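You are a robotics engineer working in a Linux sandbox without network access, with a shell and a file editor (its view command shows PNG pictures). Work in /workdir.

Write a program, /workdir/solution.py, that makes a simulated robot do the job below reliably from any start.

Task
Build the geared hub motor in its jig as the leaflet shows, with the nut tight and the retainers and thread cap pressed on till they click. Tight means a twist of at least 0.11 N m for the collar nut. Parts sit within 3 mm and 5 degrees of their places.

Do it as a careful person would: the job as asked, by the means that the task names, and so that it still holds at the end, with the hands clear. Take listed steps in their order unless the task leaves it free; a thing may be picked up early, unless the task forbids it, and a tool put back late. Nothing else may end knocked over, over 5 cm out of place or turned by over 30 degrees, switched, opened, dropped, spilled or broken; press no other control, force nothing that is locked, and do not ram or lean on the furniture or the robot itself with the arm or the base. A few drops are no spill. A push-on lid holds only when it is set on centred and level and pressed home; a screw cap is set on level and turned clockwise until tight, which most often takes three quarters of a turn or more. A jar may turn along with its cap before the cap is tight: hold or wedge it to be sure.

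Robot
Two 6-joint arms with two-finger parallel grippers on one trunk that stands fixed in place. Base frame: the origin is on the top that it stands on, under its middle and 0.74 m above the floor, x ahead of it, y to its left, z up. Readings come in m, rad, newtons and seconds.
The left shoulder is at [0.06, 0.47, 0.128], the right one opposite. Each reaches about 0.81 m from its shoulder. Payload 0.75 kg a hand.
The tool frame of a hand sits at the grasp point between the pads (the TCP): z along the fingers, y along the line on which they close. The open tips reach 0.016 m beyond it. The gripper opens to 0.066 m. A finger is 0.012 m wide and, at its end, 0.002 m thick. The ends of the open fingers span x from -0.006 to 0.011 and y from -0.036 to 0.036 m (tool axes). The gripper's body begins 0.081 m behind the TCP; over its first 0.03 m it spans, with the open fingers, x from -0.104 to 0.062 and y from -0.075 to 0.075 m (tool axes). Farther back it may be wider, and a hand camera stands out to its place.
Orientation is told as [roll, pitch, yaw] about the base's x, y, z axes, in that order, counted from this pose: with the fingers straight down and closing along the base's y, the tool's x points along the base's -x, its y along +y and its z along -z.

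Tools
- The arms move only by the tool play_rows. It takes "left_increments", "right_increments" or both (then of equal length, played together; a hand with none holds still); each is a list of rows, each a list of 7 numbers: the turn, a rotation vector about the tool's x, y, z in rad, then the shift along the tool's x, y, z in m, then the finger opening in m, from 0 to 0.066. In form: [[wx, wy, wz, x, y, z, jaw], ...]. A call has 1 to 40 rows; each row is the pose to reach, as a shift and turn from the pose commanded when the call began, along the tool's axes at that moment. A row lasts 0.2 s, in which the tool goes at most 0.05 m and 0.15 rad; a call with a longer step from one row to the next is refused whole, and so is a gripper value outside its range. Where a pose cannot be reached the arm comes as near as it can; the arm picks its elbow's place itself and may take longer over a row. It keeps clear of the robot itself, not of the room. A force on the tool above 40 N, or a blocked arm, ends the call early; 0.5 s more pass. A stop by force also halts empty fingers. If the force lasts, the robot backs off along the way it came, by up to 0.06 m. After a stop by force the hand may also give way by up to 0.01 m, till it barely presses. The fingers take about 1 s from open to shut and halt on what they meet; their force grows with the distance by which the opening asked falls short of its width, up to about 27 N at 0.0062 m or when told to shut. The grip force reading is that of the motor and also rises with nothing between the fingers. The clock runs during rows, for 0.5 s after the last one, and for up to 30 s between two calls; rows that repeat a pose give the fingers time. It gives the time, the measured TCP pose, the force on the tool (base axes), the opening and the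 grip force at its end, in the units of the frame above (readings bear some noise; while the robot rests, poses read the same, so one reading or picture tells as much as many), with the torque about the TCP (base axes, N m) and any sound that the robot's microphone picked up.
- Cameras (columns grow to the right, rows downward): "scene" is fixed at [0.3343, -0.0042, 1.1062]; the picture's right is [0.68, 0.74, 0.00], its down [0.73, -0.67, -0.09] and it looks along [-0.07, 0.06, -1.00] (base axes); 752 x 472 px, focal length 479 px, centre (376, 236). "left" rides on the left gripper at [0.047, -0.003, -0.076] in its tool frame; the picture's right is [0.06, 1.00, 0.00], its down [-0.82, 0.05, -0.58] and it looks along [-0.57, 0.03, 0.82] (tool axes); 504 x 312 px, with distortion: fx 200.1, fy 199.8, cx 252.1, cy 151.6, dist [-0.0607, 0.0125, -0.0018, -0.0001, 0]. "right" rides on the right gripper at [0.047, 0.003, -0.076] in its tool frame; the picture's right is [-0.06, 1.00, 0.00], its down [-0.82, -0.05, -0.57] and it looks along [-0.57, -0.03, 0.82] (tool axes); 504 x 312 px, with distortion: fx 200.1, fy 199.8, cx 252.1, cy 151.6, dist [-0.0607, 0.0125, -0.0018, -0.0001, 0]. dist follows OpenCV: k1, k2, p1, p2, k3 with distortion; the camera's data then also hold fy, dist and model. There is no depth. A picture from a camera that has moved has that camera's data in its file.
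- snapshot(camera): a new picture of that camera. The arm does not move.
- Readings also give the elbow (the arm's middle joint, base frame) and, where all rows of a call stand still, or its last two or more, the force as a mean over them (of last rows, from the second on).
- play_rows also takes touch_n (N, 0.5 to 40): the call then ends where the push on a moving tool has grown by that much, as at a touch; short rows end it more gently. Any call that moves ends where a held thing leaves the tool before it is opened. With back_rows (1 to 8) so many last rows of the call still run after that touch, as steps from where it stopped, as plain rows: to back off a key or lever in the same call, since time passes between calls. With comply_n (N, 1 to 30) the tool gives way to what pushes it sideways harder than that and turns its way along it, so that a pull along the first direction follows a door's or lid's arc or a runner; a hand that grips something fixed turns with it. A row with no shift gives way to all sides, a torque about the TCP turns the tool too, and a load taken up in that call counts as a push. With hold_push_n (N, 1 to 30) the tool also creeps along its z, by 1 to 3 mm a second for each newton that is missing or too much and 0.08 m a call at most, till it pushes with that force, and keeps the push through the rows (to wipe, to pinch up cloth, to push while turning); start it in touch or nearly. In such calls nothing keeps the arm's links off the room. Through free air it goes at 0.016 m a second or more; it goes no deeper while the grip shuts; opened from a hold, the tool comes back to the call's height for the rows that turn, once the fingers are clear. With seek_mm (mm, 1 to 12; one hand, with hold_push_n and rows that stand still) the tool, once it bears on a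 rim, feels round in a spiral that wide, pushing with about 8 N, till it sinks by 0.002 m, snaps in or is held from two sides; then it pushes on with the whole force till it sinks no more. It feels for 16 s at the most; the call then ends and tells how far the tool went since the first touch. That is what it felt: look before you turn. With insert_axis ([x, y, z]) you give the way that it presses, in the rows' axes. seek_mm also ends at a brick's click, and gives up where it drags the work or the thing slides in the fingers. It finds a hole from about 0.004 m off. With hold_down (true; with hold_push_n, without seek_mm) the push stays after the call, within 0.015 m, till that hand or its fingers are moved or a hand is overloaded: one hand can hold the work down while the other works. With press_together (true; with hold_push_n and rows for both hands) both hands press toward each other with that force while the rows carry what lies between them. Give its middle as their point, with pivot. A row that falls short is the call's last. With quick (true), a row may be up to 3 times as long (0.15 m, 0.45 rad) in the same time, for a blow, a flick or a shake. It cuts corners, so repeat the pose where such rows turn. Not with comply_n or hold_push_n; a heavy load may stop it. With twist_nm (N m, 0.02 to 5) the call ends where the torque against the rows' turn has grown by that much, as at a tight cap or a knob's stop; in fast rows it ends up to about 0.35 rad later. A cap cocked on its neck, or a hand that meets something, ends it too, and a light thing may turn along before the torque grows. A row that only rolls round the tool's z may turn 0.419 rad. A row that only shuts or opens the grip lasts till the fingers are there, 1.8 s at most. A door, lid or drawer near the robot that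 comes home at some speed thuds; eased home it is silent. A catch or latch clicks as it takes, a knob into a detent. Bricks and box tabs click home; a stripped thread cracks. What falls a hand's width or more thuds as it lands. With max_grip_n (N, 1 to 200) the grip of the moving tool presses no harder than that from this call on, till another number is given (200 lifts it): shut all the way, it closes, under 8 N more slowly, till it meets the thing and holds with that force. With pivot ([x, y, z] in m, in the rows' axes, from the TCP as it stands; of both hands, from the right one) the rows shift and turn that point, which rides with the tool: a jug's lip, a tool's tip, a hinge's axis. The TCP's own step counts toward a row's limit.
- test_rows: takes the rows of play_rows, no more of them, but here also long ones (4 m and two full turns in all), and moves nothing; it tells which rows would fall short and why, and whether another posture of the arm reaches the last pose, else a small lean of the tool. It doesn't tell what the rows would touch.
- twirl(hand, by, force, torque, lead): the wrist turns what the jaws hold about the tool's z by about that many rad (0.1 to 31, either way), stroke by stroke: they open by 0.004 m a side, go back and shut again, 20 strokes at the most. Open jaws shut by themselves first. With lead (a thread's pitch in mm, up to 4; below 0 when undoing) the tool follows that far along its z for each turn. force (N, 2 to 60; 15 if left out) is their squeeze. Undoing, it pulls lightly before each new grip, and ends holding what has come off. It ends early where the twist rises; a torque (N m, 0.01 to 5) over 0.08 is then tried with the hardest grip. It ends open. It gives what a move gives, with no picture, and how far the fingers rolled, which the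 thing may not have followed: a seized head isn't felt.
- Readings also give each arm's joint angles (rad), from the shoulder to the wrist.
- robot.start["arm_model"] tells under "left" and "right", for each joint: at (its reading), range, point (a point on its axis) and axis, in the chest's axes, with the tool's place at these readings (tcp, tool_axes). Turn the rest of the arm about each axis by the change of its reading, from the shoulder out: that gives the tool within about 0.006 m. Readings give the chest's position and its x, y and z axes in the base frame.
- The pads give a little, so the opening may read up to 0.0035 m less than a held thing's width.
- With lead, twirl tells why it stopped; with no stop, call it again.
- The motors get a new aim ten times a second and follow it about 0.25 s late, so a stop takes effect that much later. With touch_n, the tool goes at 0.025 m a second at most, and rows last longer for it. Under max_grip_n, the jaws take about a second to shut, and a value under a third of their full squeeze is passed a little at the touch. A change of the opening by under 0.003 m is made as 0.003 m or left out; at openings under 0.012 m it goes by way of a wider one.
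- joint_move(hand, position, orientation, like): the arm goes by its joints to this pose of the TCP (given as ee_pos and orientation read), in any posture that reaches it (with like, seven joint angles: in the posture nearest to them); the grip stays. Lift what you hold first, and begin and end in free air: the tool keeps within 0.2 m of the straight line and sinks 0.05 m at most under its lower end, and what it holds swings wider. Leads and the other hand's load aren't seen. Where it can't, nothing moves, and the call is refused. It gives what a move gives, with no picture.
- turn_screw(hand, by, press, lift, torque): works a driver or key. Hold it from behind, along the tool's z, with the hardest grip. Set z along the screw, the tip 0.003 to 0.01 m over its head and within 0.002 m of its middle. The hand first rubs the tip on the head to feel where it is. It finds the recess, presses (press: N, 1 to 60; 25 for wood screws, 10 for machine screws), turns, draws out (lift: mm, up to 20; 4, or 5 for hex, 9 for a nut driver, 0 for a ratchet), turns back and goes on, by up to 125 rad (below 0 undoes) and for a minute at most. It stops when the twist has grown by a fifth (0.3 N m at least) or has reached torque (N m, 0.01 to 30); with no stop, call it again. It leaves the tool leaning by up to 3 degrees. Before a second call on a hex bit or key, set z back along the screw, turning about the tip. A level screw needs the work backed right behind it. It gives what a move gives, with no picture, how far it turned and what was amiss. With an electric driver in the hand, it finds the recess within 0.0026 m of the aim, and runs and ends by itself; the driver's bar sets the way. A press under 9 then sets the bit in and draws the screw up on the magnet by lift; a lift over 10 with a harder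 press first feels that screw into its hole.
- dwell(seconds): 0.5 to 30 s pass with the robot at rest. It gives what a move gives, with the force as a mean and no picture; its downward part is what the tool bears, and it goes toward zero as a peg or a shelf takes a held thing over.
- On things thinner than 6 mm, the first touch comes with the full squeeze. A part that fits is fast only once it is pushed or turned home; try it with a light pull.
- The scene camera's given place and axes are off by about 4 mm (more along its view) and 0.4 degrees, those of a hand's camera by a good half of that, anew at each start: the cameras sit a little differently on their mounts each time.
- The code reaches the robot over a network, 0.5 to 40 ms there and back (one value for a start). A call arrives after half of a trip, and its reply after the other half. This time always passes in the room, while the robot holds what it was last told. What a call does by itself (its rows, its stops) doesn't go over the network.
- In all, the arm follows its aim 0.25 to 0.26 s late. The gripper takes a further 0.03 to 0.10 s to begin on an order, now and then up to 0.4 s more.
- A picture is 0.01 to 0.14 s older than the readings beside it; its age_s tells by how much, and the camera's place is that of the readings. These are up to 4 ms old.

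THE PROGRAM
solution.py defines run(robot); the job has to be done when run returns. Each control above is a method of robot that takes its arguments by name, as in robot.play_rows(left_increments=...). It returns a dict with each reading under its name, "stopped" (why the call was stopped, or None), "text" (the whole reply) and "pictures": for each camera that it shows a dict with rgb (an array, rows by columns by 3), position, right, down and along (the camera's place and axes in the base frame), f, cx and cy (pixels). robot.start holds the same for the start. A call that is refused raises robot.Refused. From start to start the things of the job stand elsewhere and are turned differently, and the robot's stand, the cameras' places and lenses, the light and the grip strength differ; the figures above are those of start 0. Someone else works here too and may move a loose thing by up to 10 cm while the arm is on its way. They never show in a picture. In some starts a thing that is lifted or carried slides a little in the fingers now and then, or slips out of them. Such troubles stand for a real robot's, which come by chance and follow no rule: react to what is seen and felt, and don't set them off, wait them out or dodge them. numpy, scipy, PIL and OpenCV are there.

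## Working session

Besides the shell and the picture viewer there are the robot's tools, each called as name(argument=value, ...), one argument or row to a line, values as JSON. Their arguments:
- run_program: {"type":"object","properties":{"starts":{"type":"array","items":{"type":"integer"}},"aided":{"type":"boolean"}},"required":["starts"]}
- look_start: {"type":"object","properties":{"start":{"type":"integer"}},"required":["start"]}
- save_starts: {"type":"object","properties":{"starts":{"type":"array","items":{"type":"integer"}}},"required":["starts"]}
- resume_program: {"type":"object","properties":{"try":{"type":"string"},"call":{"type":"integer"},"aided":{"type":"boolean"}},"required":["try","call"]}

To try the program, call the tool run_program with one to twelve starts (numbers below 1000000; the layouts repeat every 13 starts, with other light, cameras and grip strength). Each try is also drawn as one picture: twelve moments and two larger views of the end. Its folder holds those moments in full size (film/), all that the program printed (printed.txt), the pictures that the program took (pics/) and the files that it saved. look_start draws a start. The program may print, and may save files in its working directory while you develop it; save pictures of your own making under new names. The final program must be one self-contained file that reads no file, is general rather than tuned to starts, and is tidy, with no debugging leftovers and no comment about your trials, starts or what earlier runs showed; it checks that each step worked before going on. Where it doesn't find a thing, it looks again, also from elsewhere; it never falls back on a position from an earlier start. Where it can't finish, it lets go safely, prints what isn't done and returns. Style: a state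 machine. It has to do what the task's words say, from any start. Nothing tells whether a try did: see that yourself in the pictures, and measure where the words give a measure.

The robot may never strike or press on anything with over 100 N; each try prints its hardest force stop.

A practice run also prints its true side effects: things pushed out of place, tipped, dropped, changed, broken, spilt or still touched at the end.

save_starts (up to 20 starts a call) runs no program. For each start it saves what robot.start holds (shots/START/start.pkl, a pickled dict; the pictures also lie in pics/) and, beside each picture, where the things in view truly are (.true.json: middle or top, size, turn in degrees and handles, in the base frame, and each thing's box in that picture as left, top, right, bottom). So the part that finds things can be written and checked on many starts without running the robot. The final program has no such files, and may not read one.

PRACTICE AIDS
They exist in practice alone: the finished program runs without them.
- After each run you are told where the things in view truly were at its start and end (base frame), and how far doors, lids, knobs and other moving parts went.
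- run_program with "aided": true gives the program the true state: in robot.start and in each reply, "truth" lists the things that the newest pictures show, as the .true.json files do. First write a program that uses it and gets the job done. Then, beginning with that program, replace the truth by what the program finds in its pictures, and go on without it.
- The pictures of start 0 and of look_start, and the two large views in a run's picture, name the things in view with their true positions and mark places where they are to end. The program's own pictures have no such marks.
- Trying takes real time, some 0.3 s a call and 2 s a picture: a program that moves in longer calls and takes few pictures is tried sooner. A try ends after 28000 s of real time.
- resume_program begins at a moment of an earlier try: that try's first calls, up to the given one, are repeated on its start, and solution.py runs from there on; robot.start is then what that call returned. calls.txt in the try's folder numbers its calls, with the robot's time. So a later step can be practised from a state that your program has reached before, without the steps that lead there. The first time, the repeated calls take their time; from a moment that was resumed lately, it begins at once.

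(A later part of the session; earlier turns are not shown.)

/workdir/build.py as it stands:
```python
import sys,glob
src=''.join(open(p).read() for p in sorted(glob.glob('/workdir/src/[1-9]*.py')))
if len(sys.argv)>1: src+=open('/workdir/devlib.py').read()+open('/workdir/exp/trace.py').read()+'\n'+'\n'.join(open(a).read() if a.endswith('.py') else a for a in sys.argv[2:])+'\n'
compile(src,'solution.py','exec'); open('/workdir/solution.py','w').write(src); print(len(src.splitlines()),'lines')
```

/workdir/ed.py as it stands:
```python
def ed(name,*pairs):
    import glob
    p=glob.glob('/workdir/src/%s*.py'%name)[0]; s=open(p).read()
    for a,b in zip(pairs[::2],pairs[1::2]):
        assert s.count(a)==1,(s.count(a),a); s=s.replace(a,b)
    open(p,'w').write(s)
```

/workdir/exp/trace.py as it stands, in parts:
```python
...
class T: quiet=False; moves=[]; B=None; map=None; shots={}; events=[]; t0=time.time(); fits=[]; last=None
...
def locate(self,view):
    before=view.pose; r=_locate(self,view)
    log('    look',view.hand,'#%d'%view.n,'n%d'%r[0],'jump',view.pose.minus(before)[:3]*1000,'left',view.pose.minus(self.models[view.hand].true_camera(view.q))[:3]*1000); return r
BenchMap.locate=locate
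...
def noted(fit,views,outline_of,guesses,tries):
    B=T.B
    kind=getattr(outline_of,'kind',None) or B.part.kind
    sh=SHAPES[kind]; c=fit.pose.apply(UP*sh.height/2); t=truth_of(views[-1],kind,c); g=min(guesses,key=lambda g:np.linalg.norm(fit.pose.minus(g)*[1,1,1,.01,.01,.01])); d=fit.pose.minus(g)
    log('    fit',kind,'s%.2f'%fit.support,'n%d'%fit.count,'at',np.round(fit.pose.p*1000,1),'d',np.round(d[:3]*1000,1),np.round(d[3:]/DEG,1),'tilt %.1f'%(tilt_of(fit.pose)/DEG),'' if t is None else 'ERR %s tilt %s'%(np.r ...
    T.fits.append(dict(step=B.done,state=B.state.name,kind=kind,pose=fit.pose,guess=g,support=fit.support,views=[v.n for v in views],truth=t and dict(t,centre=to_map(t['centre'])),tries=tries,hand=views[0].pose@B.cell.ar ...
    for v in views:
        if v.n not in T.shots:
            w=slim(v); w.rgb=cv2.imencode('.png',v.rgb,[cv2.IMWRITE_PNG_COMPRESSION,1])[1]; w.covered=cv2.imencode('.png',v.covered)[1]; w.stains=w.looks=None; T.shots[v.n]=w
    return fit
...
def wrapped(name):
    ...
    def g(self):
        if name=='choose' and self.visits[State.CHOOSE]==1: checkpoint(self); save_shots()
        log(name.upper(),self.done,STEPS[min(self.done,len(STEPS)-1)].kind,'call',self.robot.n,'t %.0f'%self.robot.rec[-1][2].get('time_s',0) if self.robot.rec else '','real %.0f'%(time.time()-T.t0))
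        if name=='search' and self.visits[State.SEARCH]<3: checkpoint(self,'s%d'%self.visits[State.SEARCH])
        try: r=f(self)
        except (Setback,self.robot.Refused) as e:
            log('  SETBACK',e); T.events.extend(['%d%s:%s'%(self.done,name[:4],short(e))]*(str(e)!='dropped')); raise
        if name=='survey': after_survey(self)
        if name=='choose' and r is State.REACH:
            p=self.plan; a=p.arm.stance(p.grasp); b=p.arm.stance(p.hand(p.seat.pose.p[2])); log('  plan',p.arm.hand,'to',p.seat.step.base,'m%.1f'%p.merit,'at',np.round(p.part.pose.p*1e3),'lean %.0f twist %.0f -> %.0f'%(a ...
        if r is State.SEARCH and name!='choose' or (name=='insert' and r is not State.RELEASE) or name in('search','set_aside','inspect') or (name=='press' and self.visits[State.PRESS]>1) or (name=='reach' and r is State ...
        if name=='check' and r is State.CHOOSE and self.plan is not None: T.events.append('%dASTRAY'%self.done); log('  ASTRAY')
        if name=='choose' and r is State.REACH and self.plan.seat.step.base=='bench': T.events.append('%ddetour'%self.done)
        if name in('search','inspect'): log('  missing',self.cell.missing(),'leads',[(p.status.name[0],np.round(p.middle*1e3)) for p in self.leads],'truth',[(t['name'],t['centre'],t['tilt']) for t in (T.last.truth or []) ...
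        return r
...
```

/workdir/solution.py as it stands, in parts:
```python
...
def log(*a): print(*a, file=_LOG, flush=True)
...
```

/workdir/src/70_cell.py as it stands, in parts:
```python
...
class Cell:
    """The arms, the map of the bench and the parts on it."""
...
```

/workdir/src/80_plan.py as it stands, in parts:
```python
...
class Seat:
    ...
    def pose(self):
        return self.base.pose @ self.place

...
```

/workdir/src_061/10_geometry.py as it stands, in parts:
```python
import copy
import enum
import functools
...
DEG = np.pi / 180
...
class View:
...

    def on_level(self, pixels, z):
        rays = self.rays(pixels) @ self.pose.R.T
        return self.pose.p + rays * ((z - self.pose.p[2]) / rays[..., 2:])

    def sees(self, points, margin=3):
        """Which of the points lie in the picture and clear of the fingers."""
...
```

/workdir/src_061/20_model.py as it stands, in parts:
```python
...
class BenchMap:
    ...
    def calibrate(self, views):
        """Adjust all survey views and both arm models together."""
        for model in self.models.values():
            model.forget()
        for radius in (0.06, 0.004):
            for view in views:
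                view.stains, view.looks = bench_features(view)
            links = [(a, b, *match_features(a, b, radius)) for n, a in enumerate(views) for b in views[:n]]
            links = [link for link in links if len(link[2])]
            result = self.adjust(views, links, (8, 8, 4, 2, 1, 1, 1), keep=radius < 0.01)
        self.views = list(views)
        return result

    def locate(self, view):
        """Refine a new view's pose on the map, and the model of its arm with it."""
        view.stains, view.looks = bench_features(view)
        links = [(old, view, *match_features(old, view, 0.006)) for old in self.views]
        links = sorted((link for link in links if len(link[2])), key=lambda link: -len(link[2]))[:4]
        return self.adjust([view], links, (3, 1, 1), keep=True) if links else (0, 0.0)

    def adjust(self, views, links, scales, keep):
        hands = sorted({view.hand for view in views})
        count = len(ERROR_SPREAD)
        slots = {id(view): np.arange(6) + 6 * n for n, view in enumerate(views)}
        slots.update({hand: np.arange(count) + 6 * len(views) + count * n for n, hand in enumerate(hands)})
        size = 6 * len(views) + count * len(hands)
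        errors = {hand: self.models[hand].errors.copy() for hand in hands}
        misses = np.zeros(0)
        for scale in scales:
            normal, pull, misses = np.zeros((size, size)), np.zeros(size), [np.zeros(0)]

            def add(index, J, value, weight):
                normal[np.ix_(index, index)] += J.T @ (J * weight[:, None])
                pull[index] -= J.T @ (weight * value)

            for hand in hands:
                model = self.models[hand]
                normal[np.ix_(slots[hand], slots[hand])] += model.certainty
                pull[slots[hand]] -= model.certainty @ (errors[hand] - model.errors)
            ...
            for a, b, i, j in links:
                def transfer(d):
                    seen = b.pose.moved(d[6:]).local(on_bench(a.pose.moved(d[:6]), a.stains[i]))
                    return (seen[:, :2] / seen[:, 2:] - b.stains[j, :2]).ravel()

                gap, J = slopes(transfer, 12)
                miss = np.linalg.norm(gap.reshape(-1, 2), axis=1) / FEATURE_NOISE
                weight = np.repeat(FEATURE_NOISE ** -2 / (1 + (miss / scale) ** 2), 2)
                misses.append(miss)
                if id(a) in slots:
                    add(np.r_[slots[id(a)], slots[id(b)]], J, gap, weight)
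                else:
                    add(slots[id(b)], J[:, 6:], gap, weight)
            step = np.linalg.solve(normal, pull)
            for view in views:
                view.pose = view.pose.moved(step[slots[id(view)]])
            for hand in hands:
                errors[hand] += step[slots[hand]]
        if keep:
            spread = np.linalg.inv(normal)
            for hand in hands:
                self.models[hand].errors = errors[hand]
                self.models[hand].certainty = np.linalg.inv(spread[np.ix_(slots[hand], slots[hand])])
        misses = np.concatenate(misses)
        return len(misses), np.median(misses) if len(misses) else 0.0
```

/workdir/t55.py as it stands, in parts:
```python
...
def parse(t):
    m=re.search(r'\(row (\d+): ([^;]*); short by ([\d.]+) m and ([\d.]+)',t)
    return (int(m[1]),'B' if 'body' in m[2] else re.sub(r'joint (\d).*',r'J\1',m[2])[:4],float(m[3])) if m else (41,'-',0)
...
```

```bash
cd /workdir && cat src/30_edges.py src/35_shapes.py src/37_find.py
```

```text
# ---------------------------------------------------------------- fitting outlines to pictures

EDGE_STEP = 0.25
EDGE_NOISE = 0.35
FEWEST_POINTS = 36


class Outline:
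    """Points on a body's edges, their tangents, and the change of colour towards the tangent's right."""

    def __init__(self, points, tangents, contrasts):
        self.points = np.asarray(points, float)
        self.tangents = np.broadcast_to(tangents, self.points.shape)
        self.contrasts = np.broadcast_to(contrasts, self.points.shape)

    def only(self, keep):
        return Outline(self.points[keep], self.tangents[keep], self.contrasts[keep])

    @staticmethod
    def join(outlines):
        return Outline(*(np.vstack([getattr(o, name) for o in outlines])
                         for name in ("points", "tangents", "contrasts")))

    def project(self, view, pose):
        """Pixels and unit normals in a view."""
        pixels = view.pixels(pose.apply(self.points))
        along = unit(view.pixels(pose.apply(self.points + 1e-5 * self.tangents)) - pixels + 1e-12)
        return pixels, np.c_[-along[:, 1], along[:, 0]]


def segment(start, end, count, contrast):
    start, end = np.asarray(start, float), np.asarray(end, float)
    return Outline(np.linspace(start, end, count), unit(end - start), contrast)


def expected_part(change, contrasts):
    """How much of a change of colour is the expected one; no contrast means that any will do."""
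    return np.where(contrasts.any(-1), (change * contrasts).sum(-1), np.linalg.norm(change, axis=-1) / 3 ** 0.5)


def edge_strengths(view, pixels, normals, contrasts, reach):
    """Offsets along the normals and the strength of the expected edge at each."""
    offsets = np.arange(-reach - 0.75, reach + 0.76, EDGE_STEP)
    lines = pixels[:, None] + offsets[:, None] * normals[:, None]
    aside = 0.8 * np.c_[normals[:, 1], -normals[:, 0]][:, None]
    colours = sum(sample(view.smooth(), lines + k * aside, cv2.INTER_CUBIC) for k in (-1, 0, 1)) / 3
    return offsets[2:-2], expected_part(colours[:, 4:] - colours[:, :-4], contrasts[:, None])


def find_edges(view, pixels, normals, contrasts, reach):
    """The best edge near each pixel and a weight for it."""
    offsets, strength = edge_strengths(view, pixels, normals, contrasts, reach)
    middle = strength[:, 1:-1]
    peaks = (middle >= strength[:, :-2]) & (middle > strength[:, 2:])
    merit = peaks * np.maximum(middle, 0) * np.exp(-0.7 * (offsets[1:-1] / reach) ** 2)
    rows, best = np.arange(len(pixels)), merit.argmax(1) + 1
    before, peak, after = (strength[rows, best + k] for k in (-1, 0, 1))
    shift = offsets[best] + EDGE_STEP * np.clip(0.5 * (before - after) / (before - 2 * peak + after - 1e-9), -1, 1)
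    weight = (merit.max(1) > 0) * np.clip((peak - 3) / 9, 0, 1)
    return pixels + shift[:, None] * normals, weight


class Fit:
    """A body's pose fitted to edges. The columns of freedom are its likely steps away from the guess."""

    def __init__(self, views, outline_of, guess, freedom, reaches=(3, 2, 1.5, 1.5), start=0.0):
        amounts = np.zeros(freedom.shape[1]) + start
        self.support, self.count = 0.0, 0
        for reach in reaches:
            pose = guess.moved(freedom @ amounts)
            seen = []
            for view in views:
                outline = outline_of(view, pose)
                if len(outline.points):
                    pixels, normals = outline.project(view, pose)
                    seen.append((view, outline.points, normals,
                                 *find_edges(view, pixels, normals, outline.contrasts, reach)))
            if not seen:
                break
            weight = np.concatenate([entry[4] for entry in seen])

            def misses(step):
                trial = guess.moved(freedom @ (amounts + step))
                return np.concatenate([((view.pixels(trial.apply(points)) - found) * normals).sum(1)
                                       for view, points, normals, found, _ in seen])

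            miss, J = slopes(misses, len(amounts), 1e-3)
            step = np.zeros(len(amounts))
            for scale in np.geomspace(reach, 0.3 * reach, 5):
                trust = weight / (1 + ((miss + J @ step) / scale) ** 2) ** 2 / EDGE_NOISE ** 2 / 4
                normal = J.T @ (J * trust[:, None]) + np.eye(len(amounts))
                step = -np.linalg.solve(normal, J.T @ (trust * miss) + amounts)
            amounts = amounts + step
            self.count = len(miss)
            self.support = weight @ (np.abs(miss + J @ step) < 0.6) / max(len(miss), FEWEST_POINTS)
        self.pose = guess.moved(freedom @ amounts)
        self.merit = self.support - 0.006 * amounts @ amounts


def edge_merits(views, outline_of, guess, steps):
    """For each step away from the guess, how well the outline then lies on edges."""
    turns = Rotation.from_rotvec(steps[:, 3:]).as_matrix() @ guess.R
    merits = [np.zeros((len(steps), 1))]
    for view in views:
        outline = outline_of(view, guess)
        outline = outline.only(slice(None, None, len(outline.points) // 120 + 1))
        if len(outline.points):
            pixels, ahead = (view.pixels(points @ turns.transpose(0, 2, 1) + (guess.p + steps[:, None, :3]))
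                             for points in (outline.points, outline.points + 1e-4 * outline.tangents))
            along, slope = unit(ahead - pixels + 1e-12), sample(view.gradient(), pixels)
            change = slope[..., 3:] * along[..., :1] - slope[..., :3] * along[..., 1:]
            merits.append(np.tanh(expected_part(change, outline.contrasts) / 10))
    return np.hstack(merits).mean(1)


def best_fit(views, outline_of, guesses, freedom, tries=600):
    """The best of the fits that begin at the most promising ones of many poses round the guesses."""
    amounts = np.random.default_rng(0).normal(0, 1.2, (tries, freedom.shape[1])) * (np.arange(tries) > 0)[:, None]
    merits = np.array([edge_merits(views, outline_of, guess, amounts @ freedom.T) for guess in guesses])
    merits -= 0.006 * (amounts ** 2).sum(1)
    fits = []
    for _ in range(4):
        n, best = np.unravel_index(merits.argmax(), merits.shape)
        fits.append(Fit(views, outline_of, guesses[n], freedom, (2.5, 1.5, 1.5), amounts[best]))
        merits[n, np.linalg.norm(amounts - amounts[best], axis=1) < 0.5] = -np.inf
    return max(fits, key=lambda fit: fit.merit)


def freedom(shift, twist=(0, 0, 0), axes=np.eye(3), lever=(0, 0, 0)):
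    """Likely shifts along and turns about the given axes, as steps of a pose that lies a lever off the pivot."""
    steps = np.kron(np.eye(2), axes) * np.r_[shift, twist]
    steps[:3] += np.cross(steps[3:].T, lever).T
    return steps[:, steps.any(0)]


FINGER_EDGES = np.array([[[14.22, 12.04, -8], [9.89, 3.34, 13]],
                         [[7, 0, 15.9], [1.5, 0, 15.7]],
                         [[-1.34, 0.23, 13], [-13.44, 3.57, -20]]]) * MM


FINGER_BLOCKS = np.array([[[9.3, 0, 16], [9.3, 2.2, 16], [0, 0, 16], [0, 2.2, 16],
                           [20, 5, -40], [20, 24, -40], [-22, 5, -42], [-22, 24, -42]],
                          [[24, 6, -37], [24, 25, -37], [27, 7, -50], [27, 26, -50],
                           [18, 7, -68], [18, 27, -68], [-24, 6, -56], [-24, 26, -56]]]) * MM


def cover_fingers(view, hand, width):
    """Mark the pixels that the fingers hide."""
    for block in FINGER_BLOCKS:
        for side in (-1, 1):
            corners = (block + [0, width / 2, 0]) * [1, side, 1]
            points = np.linspace(corners[:, None], corners, 8).reshape(-1, 3)
            pixels = np.clip(view.pixels(hand.apply(points)), -900, 1400)
            cv2.fillConvexPoly(view.covered, cv2.convexHull(np.int32(np.rint(pixels))), 1)
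    view.covered = cv2.dilate(view.covered, np.ones((5, 5), np.uint8))


def finger_outline(width):
    edges = []
    for side in (-1, 1):
        for ends, count in zip(FINGER_EDGES, (20, 8, 24)):
            start, end = ((ends + [0, width / 2, 0]) * [1, side, 1])[::side]
            edges.append(segment(start, end, count, [0, 1, 0]))
    return Outline.join(edges)


def find_fingers(views, mount, width):
    """The hand's pose in its camera's axes, from the open fingers' outline in the mean of some views."""
    mean = copy.copy(views[0])
    mean.rgb = np.mean([view.rgb for view in views], 0)
    mean.pose = Pose(CAMERA_ON_HAND + [0, mount.p[1], 0], mount.R)
    outline = finger_outline(width)
    fit = Fit([mean], lambda view, pose: outline, Pose(), freedom([3 * MM] * 3, [0.3 * DEG] * 3), (14, 7, 3, 1.5, 1.5))
    return mean.pose.inverse() @ fit.pose, fit.support


# ---------------------------------------------------------------- the parts' shapes (mm, from the middle of the underside)

ANY = np.zeros(3)
LIGHT = np.array([1, 1, 1]) / 3
PALE = np.array([0.6, 0, 0.4])
RED = np.array([0.7, -0.5, -0.2])
YELLOW = np.array([0.6, 0.1, -0.7])
BLUE = np.array([-0.2, -0.5, 0.7])


def circle(radius, z, inside, centre=(0, 0)):
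    """A level circle; inside is the colour that grows across it towards its middle."""
    angles = np.linspace(0, 2 * np.pi, 8 if radius < 2 else 24 if radius < 6.5 else 48 if radius < 25 else 90, endpoint=False)
    out = np.c_[np.cos(angles), np.sin(angles), 0 * angles]
    return Outline((radius * out + [*centre, z]) * MM, np.cross(UP, out), -inside)


def polygon(sides, across, z, inside):
    """A level regular polygon with one flat facing y."""
    corners = [heading((2 * n - 1) * np.pi / sides + np.pi / 2) * across / 2 / np.cos(np.pi / sides) + UP * z
               for n in range(sides + 1)]
    return Outline.join([segment((0.85 * a + 0.15 * b) * MM, (0.15 * a + 0.85 * b) * MM, 7 + int(across / 10), -inside)
                         for a, b in zip(corners, corners[1:])])


class Shape:
    """Tubes (bore, radius, bottom, top) that make up a body, its edges, and flanks and rims that show only as a silhouette."""

    def __init__(self, tubes, edges, flanks=(), rims=(), underside=(), reversible=False):
        self.tubes = np.array(tubes, float) * MM
        self.edges, self.flanks, self.rims, self.reversible = Outline.join(edges), flanks, rims, reversible
        self.radius, self.height = self.tubes[:, 1].max(), self.tubes[:, 3].max()
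        mirrored = Outline(self.edges.points * [1, 1, -1] + UP * self.height, self.edges.tangents, self.edges.contrasts)
        self.underside = [mirrored] if reversible else underside

    def hides(self, points, eye):
        """Which of the points lie behind the body; all in the body's own axes."""
        bore, radius, bottom, top = (self.tubes + np.array([1, -1, 1, -1]) * 0.2 * MM).T[..., None]
        way = unit(eye - points) + 1e-9
        first, last = np.maximum(np.sort([(z - points[:, 2]) / way[:, 2] for z in (bottom, top)], 0), 0.7 * MM)
        nearest = np.clip(-(points * way)[:, :2].sum(1) / (way[:, :2] ** 2).sum(1), first, last)
        r = np.linalg.norm(points[:, :2] + np.array([nearest, first, last])[..., None] * way[:, :2], axis=-1)
        return ((last > first) & (r[0] < radius) & (r.max(0) > bore)).any(0)

    def outline(self, view, pose):
        eye = pose.local(view.pose.p)
        level = Outline.join([self.edges, *(self.underside if tilt_of(pose) > 30 * DEG else []),
                              *(rim.only(((eye - rim.points) * rim.points)[:, :2].sum(1) * (eye - rim.points)[:, 2] < 0) for rim in self.rims)])
        pieces = [Outline(level.points, level.tangents * np.sign(eye - level.points)[:, 2:], level.contrasts)]
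        for radius, bottom, top, inside, *centre in self.flanks:
            middle = np.array([*(centre or (0, 0)), 0]) * MM
            gap = (eye - middle)[:2]
            if np.linalg.norm(gap) > 2 * radius * MM:
                for side in (-1, 1):
                    foot = middle + radius * MM * heading(
                        np.arctan2(gap[1], gap[0]) + side * np.arccos(radius * MM / np.linalg.norm(gap)))
                    ends = [foot + UP * bottom * MM, foot + UP * top * MM][::side]
                    pieces.append(segment(*ends, int(np.clip((top - bottom) / 1.5, 4, 30)), -inside))
        outline = Outline.join(pieces)
        outline = outline.only(view.sees(pose.apply(outline.points)))
        return outline.only(~self.hides(outline.points, eye))


PIN_CIRCLE, PIN_TOP = 30.0, 29.0
PINS = [PIN_CIRCLE * heading(n * 120 * DEG)[:2] for n in range(3)]

SHAPES = {
    "jig": Shape([(48, 65.4, 32, 40), (57.4, 65.4, 40, 44), (0, 13.5, 8, 38)],
                 [circle(48, 39.9, -YELLOW), circle(48, 32, -YELLOW), circle(65.4, 43.6, YELLOW), circle(65.4, 32.2, YELLOW),
                  polygon(4, 27.8, 38.3, LIGHT), polygon(4, 14.7, 38.3, -LIGHT), polygon(4, 151, 7, -LIGHT)]),
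    "drive cover": Shape([(9, 57, 0, 5), (9, 50.8, 5, 9.8), (16.1, 20.5, 9.8, 18)],
                         [circle(56.8, 4.8, PALE), circle(9.1, 9.8, -PALE), circle(20.6, 17.8, ANY)]),
    "bearing": Shape([(6.2, 16, 0, 10)],
                     [circle(9.3, 9.8, -RED), circle(12.9, 9.8, RED), circle(15.3, 9.8, PALE)], reversible=True),
    "axle": Shape([(0, 6, 0, 186), (0, 8.5, 48, 51)],
                  [circle(8.4, 50.7, -LIGHT), circle(8.4, 48.3, -LIGHT), circle(4.4, 186, ANY)],
                  [(5.9, 30, 45, ANY), (5.9, 55, 105, ANY), (5.9, 107, 157, ANY), (5.9, 160, 183, ANY)]),
    "carrier": Shape([(6.1, 42, 0, 10), (6.1, 8, 10, 38)],
                     [circle(42, 9.1, ANY), circle(18.9, 10, -LIGHT), circle(20.6, 10, LIGHT), circle(6.1, 37.8, -LIGHT)]
                     + [circle(3.7, PIN_TOP - 1, LIGHT, pin) for pin in PINS],
                     [(3.8, 13, 26, ANY, *pin) for pin in PINS]),
    "gear": Shape([(4, 17, 0, 12)],
                  [circle(7.1, 12, LIGHT), circle(9.4, 12, -LIGHT), circle(5.1, 12, -LIGHT), circle(17.4, 12, PALE)], reversible=True),
    "retainer": Shape([(0, 7, 0.7, 8.3), (0, 6, 0, 9)],
                      [circle(5.8, 9.3, ANY), circle(6.7, 0.7, RED)], [(7, 1, 8, RED)], [circle(6.9, 8.4, RED)], [circle(4.5, 0, -LIGHT)]),
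    "bell": Shape([(8.8, 14, 0, 22), (8.8, 45, 22, 25), (36, 42, 26, 49), (42, 45, 26, 50)],
                  [circle(41.2, 50.1, -YELLOW), circle(38.8, 49.3, -LIGHT), circle(8, 25.2, -YELLOW)], rims=[circle(44.4, 50.7, YELLOW)]),
    "stator": Shape([(6.1, 37, 5, 20), (6.1, 13, 0, 36.5)],
                    [circle(12.8, 36.4, LIGHT), circle(6.2, 37.6, -LIGHT), circle(37.2, 4.9, -LIGHT)], rims=[circle(37.1, 20.5, -LIGHT)]),
    "shell": Shape([(52, 57, 0, 91), (57, 67, 79, 82), (57, 67, 9, 12), (48.5, 52, 27, 42)],
                   [circle(66.85, 81, -LIGHT), circle(66.85, 10, -LIGHT), circle(56.8, 90.8, LIGHT), circle(52.2, 91, -LIGHT),
                    circle(51.5, 1.5, LIGHT), circle(48.4, 26.5, -LIGHT)]
                   + [circle(1.3, 82, LIGHT, 62 * heading(n * 20 * DEG)[:2]) for n in range(18)], [(57, 16, 74, -LIGHT)]),
    "top cover": Shape([(13.7, 57, 0, 5), (16, 20.5, 6, 15.5)],
                       [circle(57.1, 5, BLUE), circle(17.5, 15.7, -LIGHT), circle(14, 0.5, ANY)]),
    "seal": Shape([(6, 18, 0.5, 8)],
                  [circle(17.9, 0.5, -LIGHT), circle(6.1, 1, LIGHT)], [(18, 1, 7.5, -LIGHT)], [circle(17.9, 7.8, -LIGHT)], reversible=True),
    "spacer": Shape([(6.2, 10, 0, 14)],
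                    [circle(9.9, 13.9, YELLOW), circle(6.4, 13.5, -YELLOW)], [(10, 1, 12, YELLOW)], reversible=True),
    "washer": Shape([(6.9, 15, 0, 4)],
                    [circle(14.6, 4.1, ANY), circle(7.1, 4.1, -LIGHT)], reversible=True),
    "nut": Shape([(5.5, 12, 0, 2.5), (5.5, 10.5, 2.5, 13.5)],
                 [polygon(6, 19.7, 13.5, PALE), polygon(6, 10.8, 13.6, -PALE), circle(11.5, 1, ANY)], underside=[circle(5.7, 0, -PALE)]),
    "cap": Shape([(0, 8.9, 1.9, 13), (0, 8, 0, 14)],
                 [circle(7.9, 14.3, ANY), circle(8.9, 1.9, YELLOW)], [(9, 2, 12, YELLOW)], [circle(8.7, 13, YELLOW)], [circle(6, 0, -LIGHT)]),
}


# ---------------------------------------------------------------- finding things by their colours

BENCH_COLOUR = np.array([0.61, 1.0, 0.765])
SEARCH_PITCH = 1.5 * MM
TINTS = ("bench", "pale", "dark", "black", "red", "copper", "yellow", "blue")

# For each thing: the height of its top face, and rings (radius, tint) on and around that face; in mm.
LOOKS = {
    "jig": (42, [(28, "black"), (54, "yellow"), (61, "yellow"), (11, "pale")]),
    "shell": (82, [(54, "black"), (59, "black"), (64, "black"), (80, "bench")]),
    "bell": (27, [(17, "yellow"), (26, "yellow"), (35, "yellow")]),
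    "drive cover": (8, [(5, "dark"), (26, "pale"), (42, "pale"), (54, "pale"), (63, "bench")]),
    "top cover": (8, [(28, "blue"), (42, "blue"), (53, "blue"), (63, "bench")]),
    "carrier": (8, [(15, "pale"), (26, "pale"), (38, "pale"), (47, "bench")]),
    "stator": (20, [(17, "dark"), (25, "copper"), (30, "copper"), (46, "bench")]),
    "washer on stand": (-6, [(8, "pale"), (15, "pale"), (21, "pale"), (38, "bench")]),
    "gear": (12, [(2, "dark"), (12, "pale"), (15, "pale"), (23, "bench")]),
    "bearing": (8, [(3, "dark"), (11, "red"), (21, "bench")]),
    "seal": (8, [(9, "black"), (12, "black"), (15, "black"), (24, "bench")]),
    "washer": (4, [(4, "not pale"), (9, "pale"), (13, "pale"), (19, "bench")]),
    "nut": (12, [(2, "dark"), (8, "pale"), (18, "bench")]),
    "spacer": (12, [(2, "dark"), (8, "yellow"), (16, "bench")]),
    "cap": (12, [(2, "not dark"), (2, "yellow"), (6.5, "yellow"), (15, "bench")]),
    "retainer": (8, [(1.5, "red"), (4.5, "red"), (12, "bench")]),
}


def ramp(value, low, high):
    return np.clip((value - low) / (high - low), 0, 1)


def tints_of(view):
    """How much each pixel has of each tint, with the bench top as the reference for light and colour cast."""
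    colour = view.smooth() * (BENCH_COLOUR / view.bench_colour).astype(np.float32)
    light = colour.max(-1)
    r, g, b = np.moveaxis(colour / (light[..., None] + 1e-3), -1, 0)
    dark = ramp(light, 0.8, 0.55)
    return np.stack([ramp(g - r, 0.1, 0.25) * ramp(g - b, 0, 0.12),
                     ramp(np.minimum(r, b), 0.68, 0.82) * ramp(g, 0.8, 0.88) * ramp(light, 0.55, 0.8),
                     dark,
                     dark * ramp(g - r, 0.25, 0.12) * ramp(b, 0.55, 0.75),
                     ramp(r - g, 0.1, 0.28) * ramp(g - b, 0.25, 0.15) * ramp(light, 0.5, 0.8),
                     ramp(r - g, 0.15, 0.35) * ramp(g - b, 0.05, 0.15),
                     ramp(g - b, 0.12, 0.3) * ramp(r - g, -0.18, -0.05) * ramp(r - g, 0.42, 0.32) * ramp(light, 0.4, 0.65),
                     ramp(b - r, 0.25, 0.45) * ramp(b - g, 0.05, 0.2)], -1)


def tints_on(kind):
    """The tints of a thing, from its middle outwards."""
    return [name for _, name in LOOKS.get(kind, (0, []))[1] if name in TINTS[1:]]


def peaks(values, apart, count):
    """The highest cells of a map that lie some way apart, with their values."""
    for _ in range(count):
        row, column = np.unravel_index(values.argmax(), values.shape)
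        yield (row, column), values[row, column]
        cv2.circle(values, (int(column), int(row)), int(apart / SEARCH_PITCH), 0, -1)


class TintMap:
    """The tints that some views show at each place of a part of the bench, on any level."""

    def __init__(self, views, low=BENCH_LOW, high=BENCH_HIGH):
        self.views, self.low, self.high = views, low, high

    @functools.lru_cache(3)
    def level(self, z):
        grid = level_grid(self.low, self.high, SEARCH_PITCH, z * MM).astype(np.float32)
        total, weights = np.zeros(grid.shape[:2] + (len(TINTS),), np.float32), np.zeros(grid.shape[:2], np.float32)
        for view in self.views:
            above = view.pose.p[2] - z * MM
            first, last = (np.clip((view.pose.p[:2] + side * 1.5 * above - self.low) / SEARCH_PITCH, 0, None).astype(int)
                           for side in (-1, 1))
            window = slice(first[0], last[0]), slice(first[1], last[1])
            points = grid[window]
            if points.size:
                distance = np.linalg.norm(points - view.pose.p, axis=-1)
                weight = view.sees(points) * (above / distance) ** 6 * (0.2 / distance) ** 2
                total[window] += weight[..., None] * sample(tints_of(view), view.pixels(points))
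                weights[window] += weight
        return total / (weights[..., None] + 1e-9), (weights > 0).astype(np.float32)

    def likeness(self, look, base):
        """For each place, how well the rings of a thing's look match there, from 0 to 1."""
        top, rings = LOOKS[look]
        tints, seen = self.level(top + base)
        logs = []
        for radius, name in rings:
            tint = tints[..., TINTS.index(name.split()[-1])]
            steps = np.arange(-int(radius / 1.5) - 1, int(radius / 1.5) + 2) * SEARCH_PITCH / MM
            ring = ramp(np.abs(np.hypot(steps[:, None], steps) - radius), 1.5, 0).astype(np.float32)
            share, known = (cv2.filter2D(image, -1, ring / ring.sum(), borderType=cv2.BORDER_CONSTANT)
                            for image in (seen - tint if name.startswith("not") else tint, seen))
            logs.append(np.log(np.clip(share / np.maximum(known, 0.5), 0.01, 0.8) / 0.8 * (0.9 + 0.1 * share)))
        return np.exp(0.5 * np.min(logs, 0) + 0.5 * np.mean(logs, 0))

    def places(self, look, base, count):
        """The most likely places of a thing that rests at some height, with their likeness."""
        likeness = cv2.GaussianBlur(self.likeness(look, base), (0, 0), 0.8)
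        return [(at_height(self.low + SEARCH_PITCH * np.array(cell), base * MM), value)
                for cell, value in peaks(likeness, LOOKS[look][1][-1][0] * MM, count)]

    def blots(self, tint, shape, posts, count=4):
        """The likeliest middles of a thing of some tint that lies anyhow, on the bench or on a post."""
        grid = level_grid(self.low, self.high, SEARCH_PITCH, 0.0).astype(np.float32)
        ground = np.max([row[2] * (gaps_aside(*grid.T[:2], row) < 0).T for row in posts], 0)
        least, most = min(shape.radius, shape.height / 2), np.hypot(shape.radius, shape.height / 2)
        best = np.zeros(ground.shape, np.float32)
        for z in np.arange(least, 0.17, 0.004):
            share = self.level(z / MM)[0][..., TINTS.index(tint)]
            inner, outer = (cv2.GaussianBlur(share, (0, 0), spread * shape.radius / SEARCH_PITCH) for spread in (0.6, 1.0))
            better = (inner - outer > best) & (z > ground + least - 0.003) & (z < ground + most + 0.003)
            best[better], grid[better, 2] = (inner - outer)[better], z
        return [grid[cell].astype(float) for cell, strength in peaks(best, 1.2 * shape.radius, count) if strength > 0.05]

    def palest_way(self, centre, near, far, z):
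        """The heading in which a strip that leads away from a point is palest."""
        angles = np.arange(360) * DEG
        strips = [[centre + distance * heading(angle) + aside * heading(angle + np.pi / 2) for distance in np.linspace(near, far, 12)
                   for aside in (-0.024, -0.018, 0.018, 0.024)] for angle in angles]
        cells = (np.array(strips)[..., :2] - self.low) / SEARCH_PITCH
        pale = sample(self.level(z)[0][..., TINTS.index("pale")].copy(), cells[..., ::-1]).mean(1)
        return angles[np.argmax(sum(np.roll(pale, n) for n in range(-5, 6)))]
```

```bash
cd /workdir && python build.py && python - <<'E'
import ast,re,collections
s=open('solution.py').read(); t=ast.parse(s)
names=collections.Counter(re.findall(r'[A-Za-z_]\w*',re.sub(r'""".*?"""','',s,flags=re.S)))
defs=[]
for n in ast.walk(t):
    if isinstance(n,(ast.FunctionDef,ast.ClassDef)): defs.append(n.name)
    if isinstance(n,ast.Name) and isinstance(n.ctx,ast.Store): defs.append(n.id)
    if isinstance(n,ast.Attribute) and isinstance(n.ctx,ast.Store): defs.append(n.attr)
print(sorted({d for d in defs if names[d]<2}))
# attributes never loaded
st={n.attr for n in ast.walk(t) if isinstance(n,ast.Attribute) and isinstance(n.ctx,ast.Store)}
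ld={n.attr for n in ast.walk(t) if isinstance(n,ast.Attribute) and isinstance(n.ctx,ast.Load)}
print(st-ld)
for f in ast.walk(t):
    if isinstance(f,ast.FunctionDef):
        a={x.arg for x in f.args.args}|{n.id for n in ast.walk(f) if isinstance(n,ast.Name) and isinstance(n.ctx,ast.Store)}
        l={n.id for n in ast.walk(f) if isinstance(n,ast.Name) and isinstance(n.ctx,ast.Load)}
        if a-l-{'_','self'}: print(f.name,a-l-{'_','self'})
print(max(map(len,s.splitlines())))
E
grep -n "open(\|print(" solution.py
```

```text
2513 lines
['__matmul__', 'align', 'carry', 'check', 'choose', 'insert', 'inspect', 'on_level', 'recover', 'release', 'review', 'search', 'set_aside', 'survey', 'tighten']
{'angle', 'count'}
144
2505:                print(f"While clearing the hands away, {trouble}.")
2507:            print(f"Stopped: {self.trouble}. Not fitted: {', '.join(step.kind for step in STEPS[self.done:])}.")
2509:            print("The hub motor is built.")
```

```bash
cd /workdir && cp -r src src_063 && grep -ln "on_level" *.py exp/*.py | tr '\n' ' '; python - <<'E'
from ed import ed
ed('10','''import copy
import enum''','''"""Builds the geared hub motor in its jig.

The hand cameras first survey the bench. The stains on its top tie the views together and show how far each arm truly lies from
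its readings; the parts are found by their colours and placed by their outlines. A state machine then takes the leaflet's steps:
each part is gripped, measured in the fingers, felt into its seat and checked in new pictures. Retainers and cap are pressed till
they click, the nut is turned till the twist says that it is tight, and a part that is gone from its place is searched for.
"""

import copy
import enum''',
'''    def on_level(self, pixels, z):
        rays = self.rays(pixels) @ self.pose.R.T
        return self.pose.p + rays * ((z - self.pose.p[2]) / rays[..., 2:])

''','')
ed('20','''            links = [link for link in links if len(link[2])]
            result = self.adjust(views, links, (8, 8, 4, 2, 1, 1, 1), keep=radius < 0.01)
        self.views = list(views)
        return result
''','''            self.adjust(views, [link for link in links if len(link[2])], (8, 8, 4, 2, 1, 1, 1), keep=radius < 0.01)
        self.views = list(views)
''','''        return self.adjust([view], links, (3, 1, 1), keep=True) if links else (0, 0.0)

    def adjust(self, views, links, scales, keep):
''','''        if links:
            self.adjust([view], links, (3, 1, 1), keep=True)

    def adjust(self, views, links, scales, keep):
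        """Robust least squares over the views' poses and their arms' errors; with keep, the arm models take these errors on."""
''','''        misses = np.zeros(0)
        for scale in scales:
            normal, pull, misses = np.zeros((size, size)), np.zeros(size), [np.zeros(0)]
''','''        for scale in scales:
            normal, pull = np.zeros((size, size)), np.zeros(size)
''','''                misses.append(miss)
''','','''        misses = np.concatenate(misses)
        return len(misses), np.median(misses) if len(misses) else 0.0
''','')
ed('30','self.support, self.count = 0.0, 0','self.support = 0.0','''            self.count = len(miss)
''','')
s=open('exp/trace.py').read()
s=s.replace("'n%d'%r[0],","").replace("'n%d'%fit.count,","")
open('exp/trace.py','w').write(s)
E
tail -5 src/20_model.py; grep -n "count" exp/trace.py lg.py tf.py | head; python build.py; python t28.py a 3 7 2>&1 | tail -12
```

```text
prof2.py solution.py t59.py         if keep:
            spread = np.linalg.inv(normal)
            for hand in hands:
                self.models[hand].errors = errors[hand]
                self.models[hand].certainty = np.linalg.inv(spread[np.ix_(slots[hand], slots[hand])])
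2512 lines
3 29s missing [] bad [] axle (np.float64(90.0), np.float64(0.3)) ws -2 jig -0.5 car50 she43
7 29s missing [] bad [] axle (np.float64(90.0), np.float64(0.0)) ws 2 jig -0.4 car46 she49 spa52
```

```bash
cd /workdir && python - <<'E'
from ed import ed
ed('90','''        self.robot = robot
        self.cell = Cell(robot)
''','''        self.robot = robot
        self.troubles = (Setback, robot.Refused, *BAD_DATA)
        self.cell = Cell(robot)
''','''            except (Setback, self.robot.Refused) as trouble:
                self.state''','''            except self.troubles as trouble:
                self.state''','''            except (Setback, self.robot.Refused) as trouble:
                print''','''            except self.troubles as trouble:
                print''','''STROKE = 240 * DEG
''','''STROKE = 240 * DEG
# What a fit raises when its pictures show too little.
BAD_DATA = (ValueError, IndexError, cv2.error)
''')
ed('90','''        self.robot = robot
        self.troubles''','''        self.troubles''')
E
tail -32 exp/trace.py; grep -n "\.robot" src/90_machine.py exp/slip.py exp/tip.py
```

```text
    setattr(Builder,name,g)
for _s in State:
    if _s is not State.FINISH: wrapped(_s.name.lower())
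def after_survey(B):
    tr={}
    for name,k,o in B.robot.rec:
        for t in o.get('truth') or []: tr[t['name'],round(t['centre'][0],2),round(t['centre'][1],2)]=t
    log('  parts',[(p.kind,*np.round(p.pose.p[:2]*1e3).astype(int).tolist()) for p in B.cell.parts],'missing',B.cell.missing())
    pairs=[(t['centre'][:2],p.pose.p[:2]) for t in tr.values() for p in B.cell.having(NAMES.get(t['name'])) if np.linalg.norm(p.pose.p[:2]-t['centre'][:2])<.018 and p.kind not in('axle','shell')]
    if len(pairs)>4:
        a,b=np.array(pairs).transpose(1,0,2); ca,cb=a.mean(0),b.mean(0); a0,b0=a-ca,b-cb; ang=np.arctan2((a0[:,0]*b0[:,1]-a0[:,1]*b0[:,0]).sum(),(a0*b0).sum()); R=turn(UP*ang); sc=np.linalg.norm(b0)/np.linalg.norm(a0); R[:2]*=sc
        T.map=Pose(np.r_[cb,0]-R@np.r_[ca,0],R); log('  map',T.map.p*1e3,ang/DEG,'scale %.4f'%sc,'rms',np.std(T.map.apply(np.c_[a,0*a[:,0]])[:,:2]-b)*1e3)
def slim(v):
    v=copy.copy(v); v.blurred=None; return v
def checkpoint(B,tag=''):
    full=B.cell.bench.views; B.cell.bench.views=[slim(v) for v in full]
    for v in B.cell.bench.views: v.rgb=v.covered=None; v.looks=v.looks.astype(np.float32)
    dump('ck%02d%s.pkl'%(B.done,tag),(B,B.robot.n,T.map)); B.cell.bench.views=full
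def save_shots():
    dump('fits.pkl',(T.fits,T.shots)); dump('moves.pkl',T.moves)
RESUME=None; UNTIL=99; EXPERIMENT=None
def run(robot):
    robot=Spy(robot)
    try:
        if RESUME:
            B,robot.n,T.map=undump(RESUME,robot); B.begin_step()
            for a in B.cell.arms.values(): assert np.abs(np.array(robot.start[a.hand+'_ee_pos'])-a.read.p).max()<.004,'replay diverged'
        else: B=Builder(robot)
        T.B=B; del STEPS[UNTIL:]; (EXPERIMENT or Builder.run)(B)
    except Exception:
        import traceback; print(traceback.format_exc()[-500:]); log(traceback.format_exc())
    save_shots(); print('calls',robot.n,'real %.0f cpu %.0f mem %d'%(time.time()-T.t0,time.process_time(),__import__('resource').getrusage(0).ru_maxrss/1000),' '.join(k+('x%d'%n if n>1 else '') for k,n in ((k,len(list(g))) for k,g in itertools.groupby(T.events)))[-250:]); log('EVENTS',*T.events)
exp/slip.py:3:    rng=np.random.default_rng(int(abs(B.robot.start['left_ee_pos'][1])*1e4)+SEED); _rows=Arm.rows; _follow=Arm.follow; cut={}; had=set()
exp/tip.py:3:    B.visits[State.SURVEY]=1; B.survey(); C=B.cell; P=B.planner; rng=np.random.default_rng(int(abs(B.robot.start['left_ee_pos'][1])*1e4)+SEED); _holds=holds_of; jig=C.having('jig')[0]; res=[]
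exp/tip.py:8:            except (Setback,B.robot.Refused) as e: B.state=State.RECOVER
```

```bash
cd /workdir && python - <<'E'
from ed import ed
ed('90','''        self.troubles = (Setback, robot.Refused, *BAD_DATA)
''','''        self.robot = robot
''','''            except self.troubles as trouble:
                self.state''','''            except (*TROUBLES, self.robot.Refused) as trouble:
                self.state''','''            except self.troubles as trouble:
                print''','''            except (*TROUBLES, self.robot.Refused) as trouble:
                print''','''# What a fit raises when its pictures show too little.
BAD_DATA = (ValueError, IndexError, cv2.error)
''','''# Setbacks, and what a fit raises where its pictures show too little.
TROUBLES = (Setback, ValueError, IndexError, cv2.error)
''')
s=open('exp/trace.py').read()
s=s.replace("""*(str(e)!='dropped')); raise
""","""*(str(e)!='dropped')); raise
        except Exception as e:
            import traceback; log('  BUG',traceback.format_exc()); T.events.append('%dBUG'%self.done); raise
""")
open('exp/trace.py','w').write(s)
E
python build.py dev && python build.py && cp -r src src_064 && cp solution.py v/final_064.py && md5sum solution.py
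```

```text
2672 lines
2514 lines
34851592ab24b416976dce5d49e1161f  solution.py
```

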